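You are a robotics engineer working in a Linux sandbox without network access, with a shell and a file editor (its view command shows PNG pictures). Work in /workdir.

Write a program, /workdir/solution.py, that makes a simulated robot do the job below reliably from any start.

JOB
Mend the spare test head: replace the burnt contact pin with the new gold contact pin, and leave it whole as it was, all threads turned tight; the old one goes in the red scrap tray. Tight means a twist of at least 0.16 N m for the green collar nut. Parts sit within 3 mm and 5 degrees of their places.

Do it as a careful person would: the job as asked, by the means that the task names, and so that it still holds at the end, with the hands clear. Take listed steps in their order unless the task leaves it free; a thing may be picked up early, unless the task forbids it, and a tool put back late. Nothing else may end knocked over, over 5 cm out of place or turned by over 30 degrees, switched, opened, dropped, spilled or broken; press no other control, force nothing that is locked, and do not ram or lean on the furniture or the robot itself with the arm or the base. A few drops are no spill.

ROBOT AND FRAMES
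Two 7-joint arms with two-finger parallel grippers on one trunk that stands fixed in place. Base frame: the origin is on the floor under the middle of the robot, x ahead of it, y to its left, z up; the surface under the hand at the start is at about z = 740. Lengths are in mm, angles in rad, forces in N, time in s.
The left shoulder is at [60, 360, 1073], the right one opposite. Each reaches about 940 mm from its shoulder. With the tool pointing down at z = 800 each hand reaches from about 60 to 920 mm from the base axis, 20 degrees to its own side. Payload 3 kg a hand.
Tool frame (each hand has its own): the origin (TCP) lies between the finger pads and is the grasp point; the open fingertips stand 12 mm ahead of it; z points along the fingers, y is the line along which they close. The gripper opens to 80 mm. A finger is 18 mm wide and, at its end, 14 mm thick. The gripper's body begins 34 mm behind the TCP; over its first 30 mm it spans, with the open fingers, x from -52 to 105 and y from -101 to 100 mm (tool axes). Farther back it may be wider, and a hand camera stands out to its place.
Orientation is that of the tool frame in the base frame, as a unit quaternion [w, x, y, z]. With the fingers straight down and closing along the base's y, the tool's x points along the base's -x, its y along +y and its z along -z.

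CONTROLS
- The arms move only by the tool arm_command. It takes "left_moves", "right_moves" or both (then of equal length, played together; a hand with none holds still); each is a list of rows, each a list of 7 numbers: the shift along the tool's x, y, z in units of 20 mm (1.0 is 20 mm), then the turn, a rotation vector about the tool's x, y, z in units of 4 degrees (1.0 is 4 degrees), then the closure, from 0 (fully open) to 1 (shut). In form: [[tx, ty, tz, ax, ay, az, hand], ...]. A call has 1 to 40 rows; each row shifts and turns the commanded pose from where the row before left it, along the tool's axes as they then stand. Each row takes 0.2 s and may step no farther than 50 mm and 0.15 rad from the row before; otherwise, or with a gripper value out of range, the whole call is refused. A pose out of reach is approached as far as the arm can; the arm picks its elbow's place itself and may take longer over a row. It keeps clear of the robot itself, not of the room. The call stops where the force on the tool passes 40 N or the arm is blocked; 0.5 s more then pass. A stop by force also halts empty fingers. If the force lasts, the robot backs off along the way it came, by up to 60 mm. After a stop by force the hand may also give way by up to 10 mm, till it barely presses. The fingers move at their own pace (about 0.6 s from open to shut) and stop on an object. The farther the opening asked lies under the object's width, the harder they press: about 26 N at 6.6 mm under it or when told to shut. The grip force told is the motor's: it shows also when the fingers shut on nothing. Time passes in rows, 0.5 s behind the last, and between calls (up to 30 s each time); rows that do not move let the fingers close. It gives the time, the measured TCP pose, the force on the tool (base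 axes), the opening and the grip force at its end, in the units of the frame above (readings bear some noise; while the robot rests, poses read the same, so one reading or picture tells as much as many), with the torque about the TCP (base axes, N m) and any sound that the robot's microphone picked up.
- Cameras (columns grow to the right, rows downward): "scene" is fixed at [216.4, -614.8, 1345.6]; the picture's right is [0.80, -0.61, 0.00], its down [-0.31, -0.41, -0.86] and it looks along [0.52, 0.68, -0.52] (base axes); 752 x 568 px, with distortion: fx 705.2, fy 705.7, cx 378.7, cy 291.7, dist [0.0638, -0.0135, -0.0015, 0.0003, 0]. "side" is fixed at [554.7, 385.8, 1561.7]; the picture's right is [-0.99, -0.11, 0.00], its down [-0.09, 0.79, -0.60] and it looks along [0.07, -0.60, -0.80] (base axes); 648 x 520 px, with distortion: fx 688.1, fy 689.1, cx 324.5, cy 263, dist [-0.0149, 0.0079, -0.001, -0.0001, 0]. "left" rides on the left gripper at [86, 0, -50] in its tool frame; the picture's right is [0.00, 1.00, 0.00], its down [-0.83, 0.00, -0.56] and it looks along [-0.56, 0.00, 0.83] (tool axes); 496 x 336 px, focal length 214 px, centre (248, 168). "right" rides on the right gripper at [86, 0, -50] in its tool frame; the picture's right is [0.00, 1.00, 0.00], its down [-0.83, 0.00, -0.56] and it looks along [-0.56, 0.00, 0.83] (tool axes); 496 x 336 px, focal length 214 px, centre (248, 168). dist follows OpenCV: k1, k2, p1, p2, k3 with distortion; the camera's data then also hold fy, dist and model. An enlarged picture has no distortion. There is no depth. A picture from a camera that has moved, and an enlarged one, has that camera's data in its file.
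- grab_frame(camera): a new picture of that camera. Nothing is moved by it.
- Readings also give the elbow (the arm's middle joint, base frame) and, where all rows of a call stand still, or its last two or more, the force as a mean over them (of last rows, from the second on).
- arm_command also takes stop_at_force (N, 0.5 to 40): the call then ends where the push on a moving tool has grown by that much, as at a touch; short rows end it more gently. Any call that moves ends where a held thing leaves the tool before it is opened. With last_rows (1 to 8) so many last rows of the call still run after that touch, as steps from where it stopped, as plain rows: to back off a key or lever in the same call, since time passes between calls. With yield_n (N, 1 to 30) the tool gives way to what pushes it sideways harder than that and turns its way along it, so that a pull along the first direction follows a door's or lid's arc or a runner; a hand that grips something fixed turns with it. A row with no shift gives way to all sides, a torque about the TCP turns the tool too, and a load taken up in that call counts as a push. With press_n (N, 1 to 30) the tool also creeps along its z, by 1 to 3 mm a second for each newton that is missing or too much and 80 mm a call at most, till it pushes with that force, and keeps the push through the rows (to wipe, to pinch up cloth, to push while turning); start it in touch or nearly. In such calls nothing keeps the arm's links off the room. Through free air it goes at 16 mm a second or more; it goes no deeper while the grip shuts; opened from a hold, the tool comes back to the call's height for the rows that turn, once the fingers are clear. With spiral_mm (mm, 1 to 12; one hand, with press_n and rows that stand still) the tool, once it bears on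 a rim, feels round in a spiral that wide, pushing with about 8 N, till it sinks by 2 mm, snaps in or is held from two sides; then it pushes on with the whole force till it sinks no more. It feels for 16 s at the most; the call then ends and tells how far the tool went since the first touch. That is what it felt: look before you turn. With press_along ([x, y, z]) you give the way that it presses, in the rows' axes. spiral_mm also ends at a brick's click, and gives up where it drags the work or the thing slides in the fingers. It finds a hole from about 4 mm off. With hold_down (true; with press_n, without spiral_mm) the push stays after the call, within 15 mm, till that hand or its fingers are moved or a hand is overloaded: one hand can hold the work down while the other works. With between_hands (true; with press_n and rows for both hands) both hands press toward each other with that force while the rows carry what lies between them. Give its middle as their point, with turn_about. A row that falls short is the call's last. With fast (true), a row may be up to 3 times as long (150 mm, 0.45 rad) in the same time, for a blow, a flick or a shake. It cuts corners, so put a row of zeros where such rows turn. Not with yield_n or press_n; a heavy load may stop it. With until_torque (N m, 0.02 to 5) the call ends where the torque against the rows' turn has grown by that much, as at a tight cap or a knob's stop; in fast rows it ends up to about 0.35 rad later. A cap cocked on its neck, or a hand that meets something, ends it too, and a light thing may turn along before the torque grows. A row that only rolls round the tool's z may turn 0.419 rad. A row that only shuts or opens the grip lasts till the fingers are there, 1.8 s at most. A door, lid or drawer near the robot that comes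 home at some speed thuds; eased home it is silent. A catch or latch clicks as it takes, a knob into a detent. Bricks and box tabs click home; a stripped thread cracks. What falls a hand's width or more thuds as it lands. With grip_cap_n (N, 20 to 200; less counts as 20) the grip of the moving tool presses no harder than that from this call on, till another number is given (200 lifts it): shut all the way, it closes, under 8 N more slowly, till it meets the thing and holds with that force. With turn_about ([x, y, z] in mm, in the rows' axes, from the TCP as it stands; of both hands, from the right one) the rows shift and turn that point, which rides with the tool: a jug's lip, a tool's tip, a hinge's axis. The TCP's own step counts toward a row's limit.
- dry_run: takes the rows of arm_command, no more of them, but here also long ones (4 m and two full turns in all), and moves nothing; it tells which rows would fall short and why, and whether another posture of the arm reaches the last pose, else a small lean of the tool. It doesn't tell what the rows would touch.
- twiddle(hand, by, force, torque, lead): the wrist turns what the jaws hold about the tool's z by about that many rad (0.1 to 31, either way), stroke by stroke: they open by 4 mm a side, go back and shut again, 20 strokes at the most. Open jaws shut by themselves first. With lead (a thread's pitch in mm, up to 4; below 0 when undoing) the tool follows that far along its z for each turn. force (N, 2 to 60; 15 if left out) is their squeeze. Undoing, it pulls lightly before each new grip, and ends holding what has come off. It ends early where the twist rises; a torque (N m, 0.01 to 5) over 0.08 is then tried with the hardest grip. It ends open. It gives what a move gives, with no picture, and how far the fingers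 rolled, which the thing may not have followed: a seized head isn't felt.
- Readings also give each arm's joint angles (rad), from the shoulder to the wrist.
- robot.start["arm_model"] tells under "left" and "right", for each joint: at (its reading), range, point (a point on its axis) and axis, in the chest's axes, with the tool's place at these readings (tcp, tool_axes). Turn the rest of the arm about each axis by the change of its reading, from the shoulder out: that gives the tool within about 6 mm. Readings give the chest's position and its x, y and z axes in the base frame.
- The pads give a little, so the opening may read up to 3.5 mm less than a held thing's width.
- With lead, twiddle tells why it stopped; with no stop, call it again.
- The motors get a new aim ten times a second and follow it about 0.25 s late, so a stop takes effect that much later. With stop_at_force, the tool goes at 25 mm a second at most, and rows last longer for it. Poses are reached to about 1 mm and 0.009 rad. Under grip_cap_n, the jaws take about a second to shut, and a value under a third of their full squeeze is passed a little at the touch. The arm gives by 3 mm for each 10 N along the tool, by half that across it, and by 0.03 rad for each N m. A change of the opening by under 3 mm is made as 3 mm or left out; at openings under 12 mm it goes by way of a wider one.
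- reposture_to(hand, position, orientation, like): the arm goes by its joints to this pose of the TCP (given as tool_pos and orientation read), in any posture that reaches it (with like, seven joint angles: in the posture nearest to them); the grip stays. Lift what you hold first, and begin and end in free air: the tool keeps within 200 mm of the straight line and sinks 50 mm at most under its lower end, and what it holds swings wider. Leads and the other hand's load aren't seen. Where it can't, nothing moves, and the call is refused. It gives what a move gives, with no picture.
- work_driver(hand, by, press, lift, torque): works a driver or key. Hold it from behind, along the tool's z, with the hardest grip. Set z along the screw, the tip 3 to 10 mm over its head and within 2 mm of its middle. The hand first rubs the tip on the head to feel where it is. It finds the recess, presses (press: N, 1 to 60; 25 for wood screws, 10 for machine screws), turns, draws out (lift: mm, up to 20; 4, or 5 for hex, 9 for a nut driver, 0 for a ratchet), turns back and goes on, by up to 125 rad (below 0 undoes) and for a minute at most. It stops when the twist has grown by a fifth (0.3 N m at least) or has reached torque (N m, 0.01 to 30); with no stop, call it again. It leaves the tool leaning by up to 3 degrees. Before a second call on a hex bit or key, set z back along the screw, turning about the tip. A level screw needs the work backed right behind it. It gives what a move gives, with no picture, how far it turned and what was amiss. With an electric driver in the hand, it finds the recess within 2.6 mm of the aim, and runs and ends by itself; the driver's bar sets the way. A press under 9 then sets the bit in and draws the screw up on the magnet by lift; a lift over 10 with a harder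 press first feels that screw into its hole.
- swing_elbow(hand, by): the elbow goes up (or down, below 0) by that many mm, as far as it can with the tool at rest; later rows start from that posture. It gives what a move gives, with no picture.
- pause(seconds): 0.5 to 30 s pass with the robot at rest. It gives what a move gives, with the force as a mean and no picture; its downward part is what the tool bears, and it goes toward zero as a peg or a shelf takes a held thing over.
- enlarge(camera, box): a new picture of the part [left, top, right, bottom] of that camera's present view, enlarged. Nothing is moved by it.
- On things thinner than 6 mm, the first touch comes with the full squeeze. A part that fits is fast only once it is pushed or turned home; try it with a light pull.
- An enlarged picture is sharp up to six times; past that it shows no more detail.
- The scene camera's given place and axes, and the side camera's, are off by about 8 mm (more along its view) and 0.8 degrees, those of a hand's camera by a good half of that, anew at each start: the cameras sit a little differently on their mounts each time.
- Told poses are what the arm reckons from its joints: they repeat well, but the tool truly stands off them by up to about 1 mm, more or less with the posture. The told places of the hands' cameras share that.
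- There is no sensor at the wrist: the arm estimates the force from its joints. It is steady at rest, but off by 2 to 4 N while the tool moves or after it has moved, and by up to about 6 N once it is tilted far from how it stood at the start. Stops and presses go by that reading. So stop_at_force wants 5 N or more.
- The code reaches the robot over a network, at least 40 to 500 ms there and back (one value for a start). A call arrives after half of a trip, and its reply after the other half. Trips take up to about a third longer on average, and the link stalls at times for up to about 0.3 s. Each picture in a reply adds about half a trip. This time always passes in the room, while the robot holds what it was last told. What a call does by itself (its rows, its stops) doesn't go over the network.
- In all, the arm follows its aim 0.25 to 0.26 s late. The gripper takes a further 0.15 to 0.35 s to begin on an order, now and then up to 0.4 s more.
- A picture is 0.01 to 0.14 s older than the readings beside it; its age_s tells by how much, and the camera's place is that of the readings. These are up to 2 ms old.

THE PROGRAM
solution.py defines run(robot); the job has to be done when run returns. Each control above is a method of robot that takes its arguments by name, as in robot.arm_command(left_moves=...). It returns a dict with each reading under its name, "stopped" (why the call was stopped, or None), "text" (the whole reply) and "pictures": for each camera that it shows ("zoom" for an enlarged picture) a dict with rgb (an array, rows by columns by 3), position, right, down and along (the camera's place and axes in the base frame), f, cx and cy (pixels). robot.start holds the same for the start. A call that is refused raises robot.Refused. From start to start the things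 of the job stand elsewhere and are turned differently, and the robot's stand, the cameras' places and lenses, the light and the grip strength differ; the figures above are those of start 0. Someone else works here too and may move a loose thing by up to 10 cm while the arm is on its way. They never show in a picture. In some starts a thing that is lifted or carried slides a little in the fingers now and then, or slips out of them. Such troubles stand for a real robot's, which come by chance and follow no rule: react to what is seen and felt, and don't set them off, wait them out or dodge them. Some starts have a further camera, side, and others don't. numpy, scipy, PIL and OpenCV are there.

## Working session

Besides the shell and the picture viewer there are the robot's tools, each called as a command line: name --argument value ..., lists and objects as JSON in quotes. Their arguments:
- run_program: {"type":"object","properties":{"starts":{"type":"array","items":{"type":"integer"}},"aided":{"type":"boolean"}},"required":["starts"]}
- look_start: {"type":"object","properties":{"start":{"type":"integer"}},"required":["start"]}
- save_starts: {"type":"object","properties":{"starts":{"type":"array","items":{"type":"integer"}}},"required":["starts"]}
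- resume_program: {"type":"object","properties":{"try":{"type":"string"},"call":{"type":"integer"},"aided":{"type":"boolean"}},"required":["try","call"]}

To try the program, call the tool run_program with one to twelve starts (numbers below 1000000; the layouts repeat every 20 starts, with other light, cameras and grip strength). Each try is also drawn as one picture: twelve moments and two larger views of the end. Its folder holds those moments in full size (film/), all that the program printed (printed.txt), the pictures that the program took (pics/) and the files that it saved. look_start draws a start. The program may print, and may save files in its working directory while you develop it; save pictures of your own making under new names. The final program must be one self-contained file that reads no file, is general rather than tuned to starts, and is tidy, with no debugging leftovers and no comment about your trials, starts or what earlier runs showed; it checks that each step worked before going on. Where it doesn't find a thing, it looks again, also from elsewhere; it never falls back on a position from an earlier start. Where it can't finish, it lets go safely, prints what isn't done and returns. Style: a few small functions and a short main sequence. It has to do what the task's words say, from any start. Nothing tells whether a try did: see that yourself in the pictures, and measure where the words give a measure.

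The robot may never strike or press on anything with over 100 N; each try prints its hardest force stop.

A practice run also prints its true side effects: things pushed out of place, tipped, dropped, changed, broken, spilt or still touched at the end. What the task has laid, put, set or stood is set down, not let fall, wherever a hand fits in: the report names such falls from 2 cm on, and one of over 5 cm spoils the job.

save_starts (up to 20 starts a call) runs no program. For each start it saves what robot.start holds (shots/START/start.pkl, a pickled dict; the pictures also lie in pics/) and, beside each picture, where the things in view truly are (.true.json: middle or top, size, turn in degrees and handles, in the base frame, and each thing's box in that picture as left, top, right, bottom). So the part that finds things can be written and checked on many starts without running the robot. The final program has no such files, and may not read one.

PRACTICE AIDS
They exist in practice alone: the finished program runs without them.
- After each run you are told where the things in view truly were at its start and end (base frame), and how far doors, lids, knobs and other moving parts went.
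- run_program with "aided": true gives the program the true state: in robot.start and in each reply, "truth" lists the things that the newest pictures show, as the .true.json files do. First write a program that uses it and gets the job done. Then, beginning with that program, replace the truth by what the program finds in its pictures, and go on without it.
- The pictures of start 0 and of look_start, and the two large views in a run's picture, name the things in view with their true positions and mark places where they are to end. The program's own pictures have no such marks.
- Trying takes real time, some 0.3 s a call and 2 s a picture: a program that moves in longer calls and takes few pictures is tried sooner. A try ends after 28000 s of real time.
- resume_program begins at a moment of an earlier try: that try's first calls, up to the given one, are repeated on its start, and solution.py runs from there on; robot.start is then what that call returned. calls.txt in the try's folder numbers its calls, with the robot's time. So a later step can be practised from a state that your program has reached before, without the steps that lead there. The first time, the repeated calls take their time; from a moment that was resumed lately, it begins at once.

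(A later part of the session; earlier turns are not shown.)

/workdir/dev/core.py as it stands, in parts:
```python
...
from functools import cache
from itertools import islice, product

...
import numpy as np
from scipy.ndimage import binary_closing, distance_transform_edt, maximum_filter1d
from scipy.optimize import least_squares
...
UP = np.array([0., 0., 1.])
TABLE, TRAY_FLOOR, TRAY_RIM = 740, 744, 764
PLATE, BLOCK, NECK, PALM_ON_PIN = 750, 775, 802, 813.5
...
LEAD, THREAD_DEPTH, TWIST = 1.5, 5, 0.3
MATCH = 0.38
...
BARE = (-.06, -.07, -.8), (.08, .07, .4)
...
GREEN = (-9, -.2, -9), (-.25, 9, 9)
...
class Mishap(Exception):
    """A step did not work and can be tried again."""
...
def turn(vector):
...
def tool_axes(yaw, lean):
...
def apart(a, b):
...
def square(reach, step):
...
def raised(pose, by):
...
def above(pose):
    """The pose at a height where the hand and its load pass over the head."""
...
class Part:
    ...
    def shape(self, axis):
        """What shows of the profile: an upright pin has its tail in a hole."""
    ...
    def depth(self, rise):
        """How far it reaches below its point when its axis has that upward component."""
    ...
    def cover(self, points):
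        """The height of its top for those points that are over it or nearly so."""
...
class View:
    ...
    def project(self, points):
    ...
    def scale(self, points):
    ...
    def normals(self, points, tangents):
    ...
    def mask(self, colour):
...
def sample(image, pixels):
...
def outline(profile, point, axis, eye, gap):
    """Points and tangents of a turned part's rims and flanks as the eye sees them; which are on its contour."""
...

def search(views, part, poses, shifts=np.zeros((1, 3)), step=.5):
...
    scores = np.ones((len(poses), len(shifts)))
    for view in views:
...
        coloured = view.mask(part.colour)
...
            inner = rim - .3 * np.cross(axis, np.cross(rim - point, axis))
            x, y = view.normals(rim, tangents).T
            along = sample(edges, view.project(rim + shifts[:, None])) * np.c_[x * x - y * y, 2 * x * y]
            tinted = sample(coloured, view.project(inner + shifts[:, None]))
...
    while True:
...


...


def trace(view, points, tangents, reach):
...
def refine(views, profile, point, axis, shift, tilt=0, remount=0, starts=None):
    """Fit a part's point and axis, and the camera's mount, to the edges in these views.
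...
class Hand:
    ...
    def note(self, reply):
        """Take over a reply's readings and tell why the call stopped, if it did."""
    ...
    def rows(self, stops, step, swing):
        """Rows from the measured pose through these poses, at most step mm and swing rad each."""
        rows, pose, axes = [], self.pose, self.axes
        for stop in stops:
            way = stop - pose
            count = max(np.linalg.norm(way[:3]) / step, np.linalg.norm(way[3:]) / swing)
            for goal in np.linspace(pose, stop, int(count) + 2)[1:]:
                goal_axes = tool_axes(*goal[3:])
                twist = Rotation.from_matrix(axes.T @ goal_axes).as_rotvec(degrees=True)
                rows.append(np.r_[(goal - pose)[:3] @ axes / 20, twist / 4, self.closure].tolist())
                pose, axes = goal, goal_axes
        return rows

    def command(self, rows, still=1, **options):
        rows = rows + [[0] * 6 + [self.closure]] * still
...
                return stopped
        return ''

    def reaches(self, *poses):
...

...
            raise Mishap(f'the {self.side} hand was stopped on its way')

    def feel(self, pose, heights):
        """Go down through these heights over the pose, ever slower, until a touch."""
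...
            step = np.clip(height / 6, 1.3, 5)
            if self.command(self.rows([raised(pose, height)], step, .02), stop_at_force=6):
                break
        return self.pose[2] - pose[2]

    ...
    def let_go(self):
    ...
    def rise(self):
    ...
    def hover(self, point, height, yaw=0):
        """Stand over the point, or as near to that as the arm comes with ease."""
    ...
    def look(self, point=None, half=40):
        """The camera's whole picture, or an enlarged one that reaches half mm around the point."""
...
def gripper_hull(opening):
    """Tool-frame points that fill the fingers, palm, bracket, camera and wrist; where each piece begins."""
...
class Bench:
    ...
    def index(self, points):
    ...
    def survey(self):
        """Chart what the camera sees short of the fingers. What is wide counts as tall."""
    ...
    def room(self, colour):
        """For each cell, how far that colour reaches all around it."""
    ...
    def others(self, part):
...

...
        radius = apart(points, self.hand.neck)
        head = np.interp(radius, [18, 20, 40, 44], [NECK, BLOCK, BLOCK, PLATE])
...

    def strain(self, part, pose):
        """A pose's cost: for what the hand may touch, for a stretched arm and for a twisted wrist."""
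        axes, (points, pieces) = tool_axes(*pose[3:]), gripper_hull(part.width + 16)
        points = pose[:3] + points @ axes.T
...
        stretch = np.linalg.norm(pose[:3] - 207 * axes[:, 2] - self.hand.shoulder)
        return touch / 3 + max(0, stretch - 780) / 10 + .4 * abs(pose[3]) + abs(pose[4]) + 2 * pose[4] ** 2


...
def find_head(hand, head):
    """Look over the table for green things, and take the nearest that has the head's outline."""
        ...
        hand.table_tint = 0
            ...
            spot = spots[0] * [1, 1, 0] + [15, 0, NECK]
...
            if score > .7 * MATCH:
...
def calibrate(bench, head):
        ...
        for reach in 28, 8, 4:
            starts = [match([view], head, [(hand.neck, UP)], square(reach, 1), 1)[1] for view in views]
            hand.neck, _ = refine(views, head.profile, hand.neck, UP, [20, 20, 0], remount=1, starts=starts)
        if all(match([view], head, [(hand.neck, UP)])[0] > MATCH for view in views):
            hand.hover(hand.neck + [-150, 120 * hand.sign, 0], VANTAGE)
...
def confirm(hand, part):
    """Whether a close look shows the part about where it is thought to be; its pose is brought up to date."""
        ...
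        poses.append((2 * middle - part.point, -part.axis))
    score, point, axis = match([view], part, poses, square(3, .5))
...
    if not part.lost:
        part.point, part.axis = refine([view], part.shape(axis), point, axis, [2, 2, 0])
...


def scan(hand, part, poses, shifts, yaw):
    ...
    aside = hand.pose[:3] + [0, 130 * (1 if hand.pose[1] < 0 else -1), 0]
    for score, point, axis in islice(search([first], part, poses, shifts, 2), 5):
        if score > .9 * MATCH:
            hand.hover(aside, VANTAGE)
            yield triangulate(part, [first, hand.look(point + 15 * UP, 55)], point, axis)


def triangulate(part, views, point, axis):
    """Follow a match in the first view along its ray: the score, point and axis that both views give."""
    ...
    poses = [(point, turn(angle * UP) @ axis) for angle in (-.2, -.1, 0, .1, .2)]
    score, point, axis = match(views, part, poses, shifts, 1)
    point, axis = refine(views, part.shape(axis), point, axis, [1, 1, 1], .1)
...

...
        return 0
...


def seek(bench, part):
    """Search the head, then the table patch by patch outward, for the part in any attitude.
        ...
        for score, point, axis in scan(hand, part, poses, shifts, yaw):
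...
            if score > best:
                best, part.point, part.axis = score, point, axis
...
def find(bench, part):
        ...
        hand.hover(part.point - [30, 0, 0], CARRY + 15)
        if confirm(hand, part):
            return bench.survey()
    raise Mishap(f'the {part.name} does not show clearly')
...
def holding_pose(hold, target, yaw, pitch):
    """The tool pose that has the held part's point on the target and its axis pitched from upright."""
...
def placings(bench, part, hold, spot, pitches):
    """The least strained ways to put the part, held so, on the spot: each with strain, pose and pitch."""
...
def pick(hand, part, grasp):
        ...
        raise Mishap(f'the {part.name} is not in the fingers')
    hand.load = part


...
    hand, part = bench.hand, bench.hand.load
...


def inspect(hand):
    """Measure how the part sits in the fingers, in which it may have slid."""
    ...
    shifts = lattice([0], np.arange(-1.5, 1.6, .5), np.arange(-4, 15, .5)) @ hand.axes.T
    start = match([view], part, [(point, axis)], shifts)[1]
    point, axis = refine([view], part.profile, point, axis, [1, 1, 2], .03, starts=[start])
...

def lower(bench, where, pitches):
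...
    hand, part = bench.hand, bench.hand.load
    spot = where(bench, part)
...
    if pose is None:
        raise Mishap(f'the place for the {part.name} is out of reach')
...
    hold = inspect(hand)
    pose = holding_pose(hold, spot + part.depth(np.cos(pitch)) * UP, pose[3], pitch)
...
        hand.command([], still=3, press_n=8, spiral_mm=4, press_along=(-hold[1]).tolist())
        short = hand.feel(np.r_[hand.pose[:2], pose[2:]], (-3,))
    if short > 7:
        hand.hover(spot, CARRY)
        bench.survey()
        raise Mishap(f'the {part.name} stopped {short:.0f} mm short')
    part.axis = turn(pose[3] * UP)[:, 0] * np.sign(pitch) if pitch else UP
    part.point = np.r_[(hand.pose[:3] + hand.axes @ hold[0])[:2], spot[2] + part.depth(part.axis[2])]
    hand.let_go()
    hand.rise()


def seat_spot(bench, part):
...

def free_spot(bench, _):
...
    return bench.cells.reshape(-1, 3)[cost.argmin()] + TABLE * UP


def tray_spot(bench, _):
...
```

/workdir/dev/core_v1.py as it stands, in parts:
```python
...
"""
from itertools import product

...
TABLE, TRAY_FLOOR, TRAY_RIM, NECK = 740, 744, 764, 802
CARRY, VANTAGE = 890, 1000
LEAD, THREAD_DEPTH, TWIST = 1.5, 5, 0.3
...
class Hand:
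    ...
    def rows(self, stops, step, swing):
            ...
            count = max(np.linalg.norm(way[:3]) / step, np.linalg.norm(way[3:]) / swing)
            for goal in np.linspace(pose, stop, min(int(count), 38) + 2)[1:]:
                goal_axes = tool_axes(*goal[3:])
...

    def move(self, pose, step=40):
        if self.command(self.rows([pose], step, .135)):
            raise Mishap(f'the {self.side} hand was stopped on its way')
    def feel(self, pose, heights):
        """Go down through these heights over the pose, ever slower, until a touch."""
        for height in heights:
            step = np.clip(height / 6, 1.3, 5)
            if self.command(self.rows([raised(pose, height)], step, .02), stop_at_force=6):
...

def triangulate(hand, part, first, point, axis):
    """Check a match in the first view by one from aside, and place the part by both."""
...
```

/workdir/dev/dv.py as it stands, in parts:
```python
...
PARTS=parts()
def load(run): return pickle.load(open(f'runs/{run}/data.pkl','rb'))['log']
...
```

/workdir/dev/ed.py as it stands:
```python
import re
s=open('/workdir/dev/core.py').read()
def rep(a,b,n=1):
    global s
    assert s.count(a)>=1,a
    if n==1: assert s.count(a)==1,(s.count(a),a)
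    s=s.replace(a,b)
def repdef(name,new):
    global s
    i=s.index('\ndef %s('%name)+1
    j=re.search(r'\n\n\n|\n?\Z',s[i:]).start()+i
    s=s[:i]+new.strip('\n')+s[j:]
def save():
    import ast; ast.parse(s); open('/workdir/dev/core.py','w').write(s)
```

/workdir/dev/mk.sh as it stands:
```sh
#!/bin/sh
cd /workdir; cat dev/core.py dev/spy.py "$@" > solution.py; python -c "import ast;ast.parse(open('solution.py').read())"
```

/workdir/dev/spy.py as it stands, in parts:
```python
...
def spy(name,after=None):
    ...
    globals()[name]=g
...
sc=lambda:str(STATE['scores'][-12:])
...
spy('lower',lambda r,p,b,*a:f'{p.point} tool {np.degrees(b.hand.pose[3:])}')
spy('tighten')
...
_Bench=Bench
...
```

View /tmp/a.png

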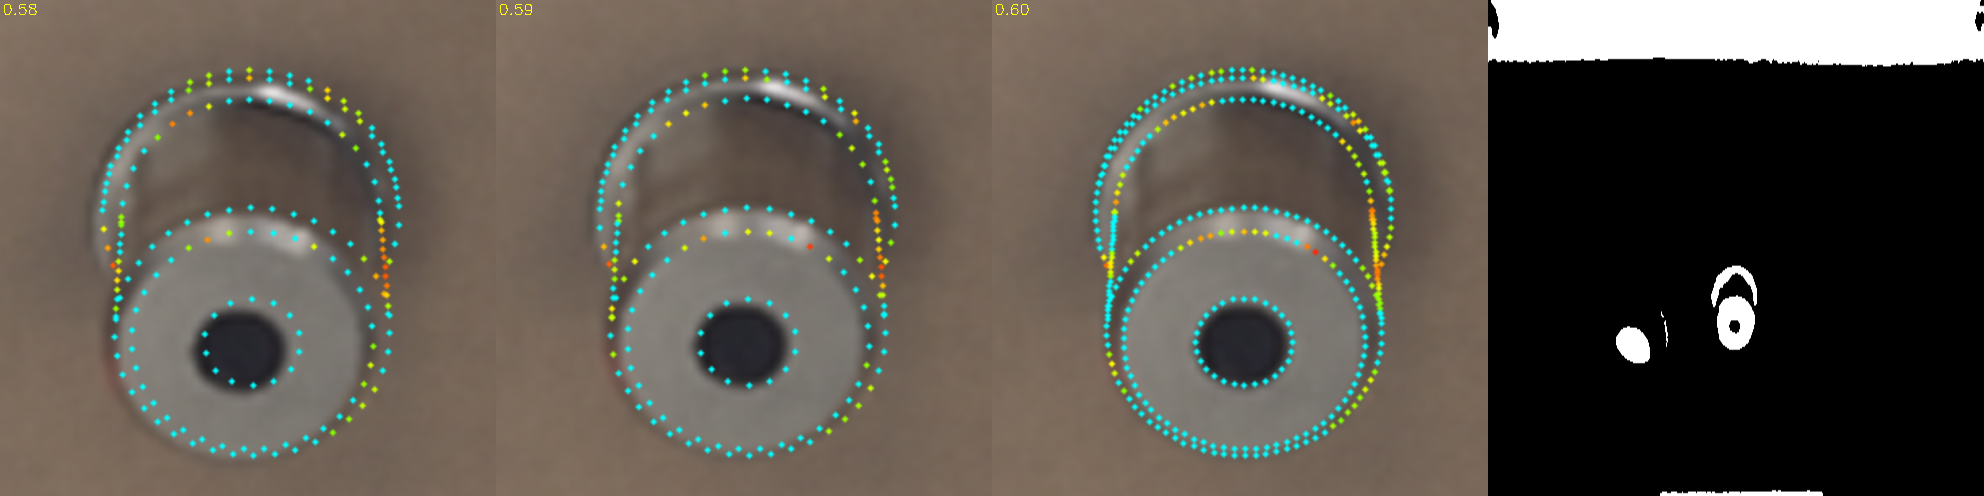

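```bash
cd /workdir && cat > /tmp/e.py <<'EOF'
import sys; sys.path.insert(0,'/workdir/dev')
import ed
from ed import *
repdef('search','''
def search(views, part, poses, shifts=np.zeros((1, 3)), step=.5):
    """Distinct matches (score, point, axis) of the shifted poses to edges and colour, the best first."""
    points, axes = map(np.array, zip(*poses))
    scores = np.ones((len(poses), len(shifts)))
    for view in views:
        edges = view.edges(max(.5, .5 * step * view.scale(points[0])))
        coloured = view.mask(part.colour)
        if part.colour != GREEN:
            edges[cv2.dilate(view.mask(GREEN), np.ones((7, 7))) > 0] = 0
        for score, point, axis in zip(scores, points, axes):
            rim, tangents, contour = outline(part.shape(axis), point, axis, view.eye, min(2, 2 * step))
            inner = rim - .3 * np.cross(axis, np.cross(rim - point, axis))
            x, y = view.normals(rim, tangents).T
            along = sample(edges, view.project(rim + shifts[:, None])) * np.c_[x * x - y * y, 2 * x * y]
            tinted = sample(coloured, view.project(inner + shifts[:, None]))
            agreement = np.average(along.sum(2), 1, np.where(contour, 1, min(1, part.width / 20) ** 2))
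            score *= (agreement.clip(0) * np.minimum(1, 3 * tinted.mean(1))) ** (1 / len(views))
    points = points[:, None] + shifts
    while True:
        best = np.unravel_index(scores.argmax(), scores.shape)
        yield scores[best], points[best], axes[best[0]]
        scores[(apart(points, points[best]) < 15) & (axes @ axes[best[0]] > .8)[:, None]] = 0


def match(*arguments):
    return next(search(*arguments))
''')
rep("score, point, _ = search([hand.look(spot, 60)], head, [(spot, UP)], square(30, 1.5), 1.5)[0]","score, point, _ = match([hand.look(spot, 60)], head, [(spot, UP)], square(30, 1.5), 1.5)")
rep("search([view], head, [(hand.neck, UP)], square(reach, 1), 1)[0][1]","match([view], head, [(hand.neck, UP)], square(reach, 1), 1)[1]")
rep("search([view], head, [(hand.neck, UP)])[0][0]","match([view], head, [(hand.neck, UP)])[0]")
rep("search([view], part, poses, square(3, .5))[0]","match([view], part, poses, square(3, .5))")
rep("search([first], part, poses, shifts, 2)[:4]","islice(search([first], part, poses, shifts, 2), 5)")
rep("search(views, part, poses, shifts, 1)[0]","match(views, part, poses, shifts, 1)")
rep("search([view], part, [(point, axis)], shifts)[0][1]","match([view], part, [(point, axis)], shifts)[1]")
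rep("import product","import islice, product")
rep("""    if 5 < apart(point, hand.neck) < 30 and point[2] - part.depth(axis[2]) < BLOCK - 4:
        score = 0
""","")
rep("def triangulate(hand, part,","def triangulate(part,")
rep("triangulate(hand, part, [first","triangulate(part, [first")
rep("""            if patch is not None and any(apart(point, other.point) < 15 for other in bench.others(part)):
                score *= .75
""","""            score *= 1 if patch is None else likelihood(bench, part, point, axis)
""")
rep("def seek(bench, part):",'''def likelihood(bench, part, point, axis):
    """Nothing for a pose inside the head or in the air, less than one for the place of another part."""
    foot, radius = point[2] - part.depth(axis[2]), apart(point, bench.hand.neck)
    if radius < 12 or (radius < 25 and foot < BLOCK - 4) or (radius > 45 and foot > TRAY_RIM):
        return 0
    return .75 if any(apart(point, other.point) < 15 for other in bench.others(part)) else 1


def seek(bench, part):''')
rep("""    if score > MATCH:
        part.point, part.axis = refine([view], part.shape(axis), point, axis, [2, 2, 0])
    return score > MATCH
""","""    part.lost = score < MATCH
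    if not part.lost:
        part.point, part.axis = refine([view], part.shape(axis), point, axis, [2, 2, 0])
    return not part.lost
""")
rep("""        part.lost = not confirm(hand, part)
        if not part.lost:
""","""        if confirm(hand, part):
""")
rep("min(int(count), 38) + 2","int(count) + 2")
rep("""        rows = rows + [[0] * 6 + [self.closure]] * still
        return self.note(self.robot.arm_command(**{f'{self.side}_moves': rows}, **options))
""","""        rows = rows + [[0] * 6 + [self.closure]] * still
        for first in range(0, len(rows), 40):
            reply = self.robot.arm_command(**{f'{self.side}_moves': rows[first:first + 40]}, **options)
            if stopped := self.note(reply):
                return stopped
        return ''
""")
rep("""    def move(self, pose, step=40):
        if self.command(self.rows([pose], step, .135)):""","""    def move(self, *stops, step=40):
        if self.command(self.rows(stops, step, .135)):""")
rep("""        for height in heights:
            step""","""        for height in [height for height in heights if height < self.pose[2] - pose[2]]:
            step""")
rep('''    def strain(self, part, pose):
''','''    def ground(self, part, points):
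        """The height of whatever, but for that part, is under these points."""
        radius = apart(points, self.hand.neck)
        head = np.interp(radius, [18, 20, 40, 44], [NECK, BLOCK, BLOCK, PLATE])
        fixed = np.where(radius < 75, head, self.relief[self.index(points)])
        return np.max([fixed] + [other.cover(points) for other in self.others(part)], axis=0)

    def strain(self, part, pose):
''')
rep("""        radius = apart(points, self.hand.neck)
        head = np.interp(radius, [18, 20, 40, 44], [NECK, BLOCK, BLOCK, PLATE])
        ground = [np.where(radius < 75, head, self.relief[self.index(points)])]
        ground = np.max(ground + [other.cover(points) for other in self.others(part)], axis=0)
        touch = np.maximum.reduceat(ground - points[:, 2], pieces).clip(0).sum()
""","""        touch = np.maximum.reduceat(self.ground(part, points) - points[:, 2], pieces).clip(0).sum()
""")
rep("""    hand.load = part
    hand.rise()
""","""    hand.load = part
""")
rep("def inspect(hand):",'''def carry(bench, goal):
    """Take the held part over the goal, low enough that it would not fall far from the fingers."""
    hand, part = bench.hand, bench.hand.load
    count = max(apart(goal, hand.pose) / 10, np.linalg.norm((goal - hand.pose)[3:]) / .13)
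    stops, heights = np.linspace(hand.pose, goal, int(count) + 2), []
    size = np.hypot(*part.profile.T).max()
    for pose in stops:
        axes = tool_axes(*pose[3:])
        point, axis = hand.hold @ axes.T
        underside = point + square(size, size / 3) - part.depth(axis[2]) * UP
        points = np.r_[gripper_hull(part.width)[0] @ axes.T, underside]
        ground = bench.ground(part, pose[:3] + points).clip(TRAY_RIM)
        heights.append(min((ground - points[:, 2]).max() + CLEARANCE, above(pose)[2]))
    heights = maximum_filter1d(heights, 3)
    stops[:, 2] = np.minimum(np.maximum.accumulate(heights), np.maximum.accumulate(heights[::-1])[::-1])
    hand.move(*stops, step=11)


def inspect(hand):''')
rep("binary_closing, distance_transform_edt","binary_closing, distance_transform_edt, maximum_filter1d")
rep("CARRY, VANTAGE = 890, 1000","CLEARANCE, CARRY, VANTAGE = 13, 890, 1000")
repdef('lower','''
def lower(bench, where, pitches):
    """Set the held part down on the spot that where gives, feeling for the hole if it catches on the head."""
    hand, part = bench.hand, bench.hand.load
    spot = where(bench, part)
    ways = (way for way in placings(bench, part, hand.hold, spot, pitches) if hand.reaches(way[1]))
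    _, pose, pitch = next(ways, (None, None, None))
    if pose is None:
        raise Mishap(f'the place for the {part.name} is out of reach')
    carry(bench, pose)
    hold = inspect(hand)
    pose = holding_pose(hold, spot + part.depth(np.cos(pitch)) * UP, pose[3], pitch)
    hand.move(raised(pose, hand.pose[2] - pose[2]))
    short = hand.feel(pose, (48, 38, 28, 18, 9, -3) if where is seat_spot else (12, -4))
    if short > 4 and where is seat_spot:
        hand.command([], still=3, press_n=8, spiral_mm=4, press_along=(-hold[1]).tolist())
        short = hand.feel(np.r_[hand.pose[:2], pose[2:]], (-3,))
    if short > 7:
        hand.hover(spot, CARRY)
        bench.survey()
        raise Mishap(f'the {part.name} stopped {short:.0f} mm short')
    part.axis = turn(pose[3] * UP)[:, 0] * np.sign(pitch) if pitch else UP
    part.point = np.r_[(hand.pose[:3] + hand.axes @ hold[0])[:2], spot[2] + part.depth(part.axis[2])]
    hand.let_go()
    hand.rise()
''')
repdef('free_spot','''
def free_spot(bench, _):
    """A clear place on the table, close in front of the head."""
    cost = apart(bench.cells, bench.hand.neck + [-50, -15, 0]) + 50 * (52 - bench.room(BARE)).clip(0)
    return bench.cells.reshape(-1, 3)[cost.argmin()] + TABLE * UP
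''')
save()
t=open('/workdir/dev/spy.py').read()
t=t.replace("""_search=search
def search(*a,**k):
    r=_search(*a,**k); STATE.setdefault('scores',[]).append(round(float(r[0][0]),2)); return r""","""_match=match
def match(*a,**k):
    r=_match(*a,**k); STATE.setdefault('scores',[]).append(round(float(r[0]),2)); return r""")
t=t.replace("spy('tighten')","spy('tighten')\nspy('carry',lambda r,p,b,*a:f'{b.hand.pose[:3]} {np.degrees(b.hand.pose[3:])}')")
open('/workdir/dev/spy.py','w').write(t)
t=open('/workdir/dev/dv.py').read()
open('/workdir/dev/dv.py','w').write(t)
EOF
python /tmp/e.py && sh dev/mk.sh && cat > dev/t11.py <<'EOF'
from dv import *
L=load('019_start8'); p=PARTS['nose sleeve']; v=view(L[61])
axes = [UP, -UP] + [turn(angle * UP)[0] for angle in np.arange(0, 6.2, np.pi / 12)]
patch=np.array([413.5,87.8,0]); t0=time.time()
for s,x,a in islice(search([v],p,[(patch+(TABLE+3+p.depth(a[2]))*UP,a) for a in axes],square(70,2),2),5): print('   ',round(s,2),x,a)
print(time.time()-t0)
print(match([view(L[152])],p,[(np.array([806.8,-222.1,784.7]),-UP)],square(3,.5)))
import glob,json
for s in range(20):
    T=json.load(open(glob.glob(f'shots/{s}/pics/*scene*.true.json')[0])); T=T if isinstance(T,list) else T.get('things',T)
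    print(s,[(t['name'][:6],t.get('centre') or t.get('middle')) for t in T if t['name'][:4] in('gree','gold','leaf')])
EOF
python dev/t11.py
```

```text
    0.56 [439.5  85.8 760.5] [0. 0. 1.]
    0.48 [437.5  87.8 754.5] [-0. -0. -1.]
    0.34 [439.5  91.8 757.4] [-0.  1.  0.]
    0.33 [439.5  91.8 757.4] [-0.97  0.26  0.  ]
    0.33 [445.5  85.8 757.4] [0.71 0.71 0.  ]
1.682771921157837
(np.float64(0.3236731497985929), array([ 807.3, -221.6,  784.7]), array([-0., -0., -1.]))
0 [('gold c', [613.0, 59.0, 775.0]), ('green ', [700.0, -10.0, 803.0]), ('leafle', [940.0, -203.0, 873.0])]
1 [('gold c', [687.0, 71.0, 775.0]), ('green ', [650.0, -60.0, 803.0]), ('leafle', [871.0, -329.0, 873.0])]
2 [('gold c', [661.0, 107.0, 775.0]), ('green ', [600.0, -10.0, 803.0]), ('leafle', [831.0, -282.0, 873.0])]
3 [('gold c', [516.0, 255.0, 775.0]), ('green ', [550.0, 40.0, 803.0]), ('leafle', [773.0, -111.0, 873.0])]
4 [('gold c', [630.0, 319.0, 775.0]), ('green ', [600.0, 90.0, 803.0]), ('leafle', [798.0, -150.0, 873.0])]
5 [('gold c', [578.0, 158.0, 775.0]), ('green ', [600.0, 40.0, 803.0]), ('leafle', [856.0, -112.0, 873.0])]
6 [('gold c', [769.0, 120.0, 775.0]), ('green ', [750.0, -60.0, 803.0])]
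7 [('gold c', [605.0, 168.0, 775.0]), ('green ', [700.0, 40.0, 803.0]), ('leafle', [906.0, -143.0, 873.0])]
8 [('gold c', [541.0, 311.0, 775.0]), ('green ', [600.0, 90.0, 803.0]), ('leafle', [835.0, -86.0, 873.0])]
9 [('gold c', [806.0, 114.0, 775.0]), ('green ', [650.0, -60.0, 803.0])]
10 [('gold c', [530.0, 156.0, 775.0]), ('green ', [600.0, -60.0, 803.0]), ('leafle', [803.0, -287.0, 873.0])]
11 [('gold c', [529.0, 319.0, 775.0]), ('green ', [550.0, 90.0, 803.0]), ('leafle', [777.0, -142.0, 873.0])]
12 [('gold c', [764.0, 148.0, 775.0]), ('green ', [650.0, 40.0, 803.0]), ('leafle', [862.0, -173.0, 873.0])]
13 [('gold c', [646.0, 274.0, 775.0]), ('green ', [550.0, 90.0, 803.0]), ('leafle', [808.0, -50.0, 873.0])]
14 [('gold c', [613.0, 285.0, 775.0]), ('green ', [550.0, 90.0, 803.0]), ('leafle', [776.0, -73.0, 873.0])]
15 [('gold c', [821.0, 285.0, 775.0]), ('green ', [700.0, 90.0, 803.0])]
16 [('gold c', [495.0, 47.0, 775.0]), ('green ', [600.0, -60.0, 803.0]), ('leafle', [774.0, -305.0, 873.0])]
17 [('gold c', [538.0, 158.0, 775.0]), ('green ', [550.0, -10.0, 803.0]), ('leafle', [818.0, -194.0, 873.0])]
18 [('gold c', [487.0, 191.0, 775.0]), ('green ', [600.0, 140.0, 803.0]), ('leafle', [779.0, -127.0, 873.0])]
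19 [('gold c', [659.0, 183.0, 775.0]), ('green ', [650.0, -10.0, 803.0]), ('leafle', [863.0, -182.0, 873.0])]
```

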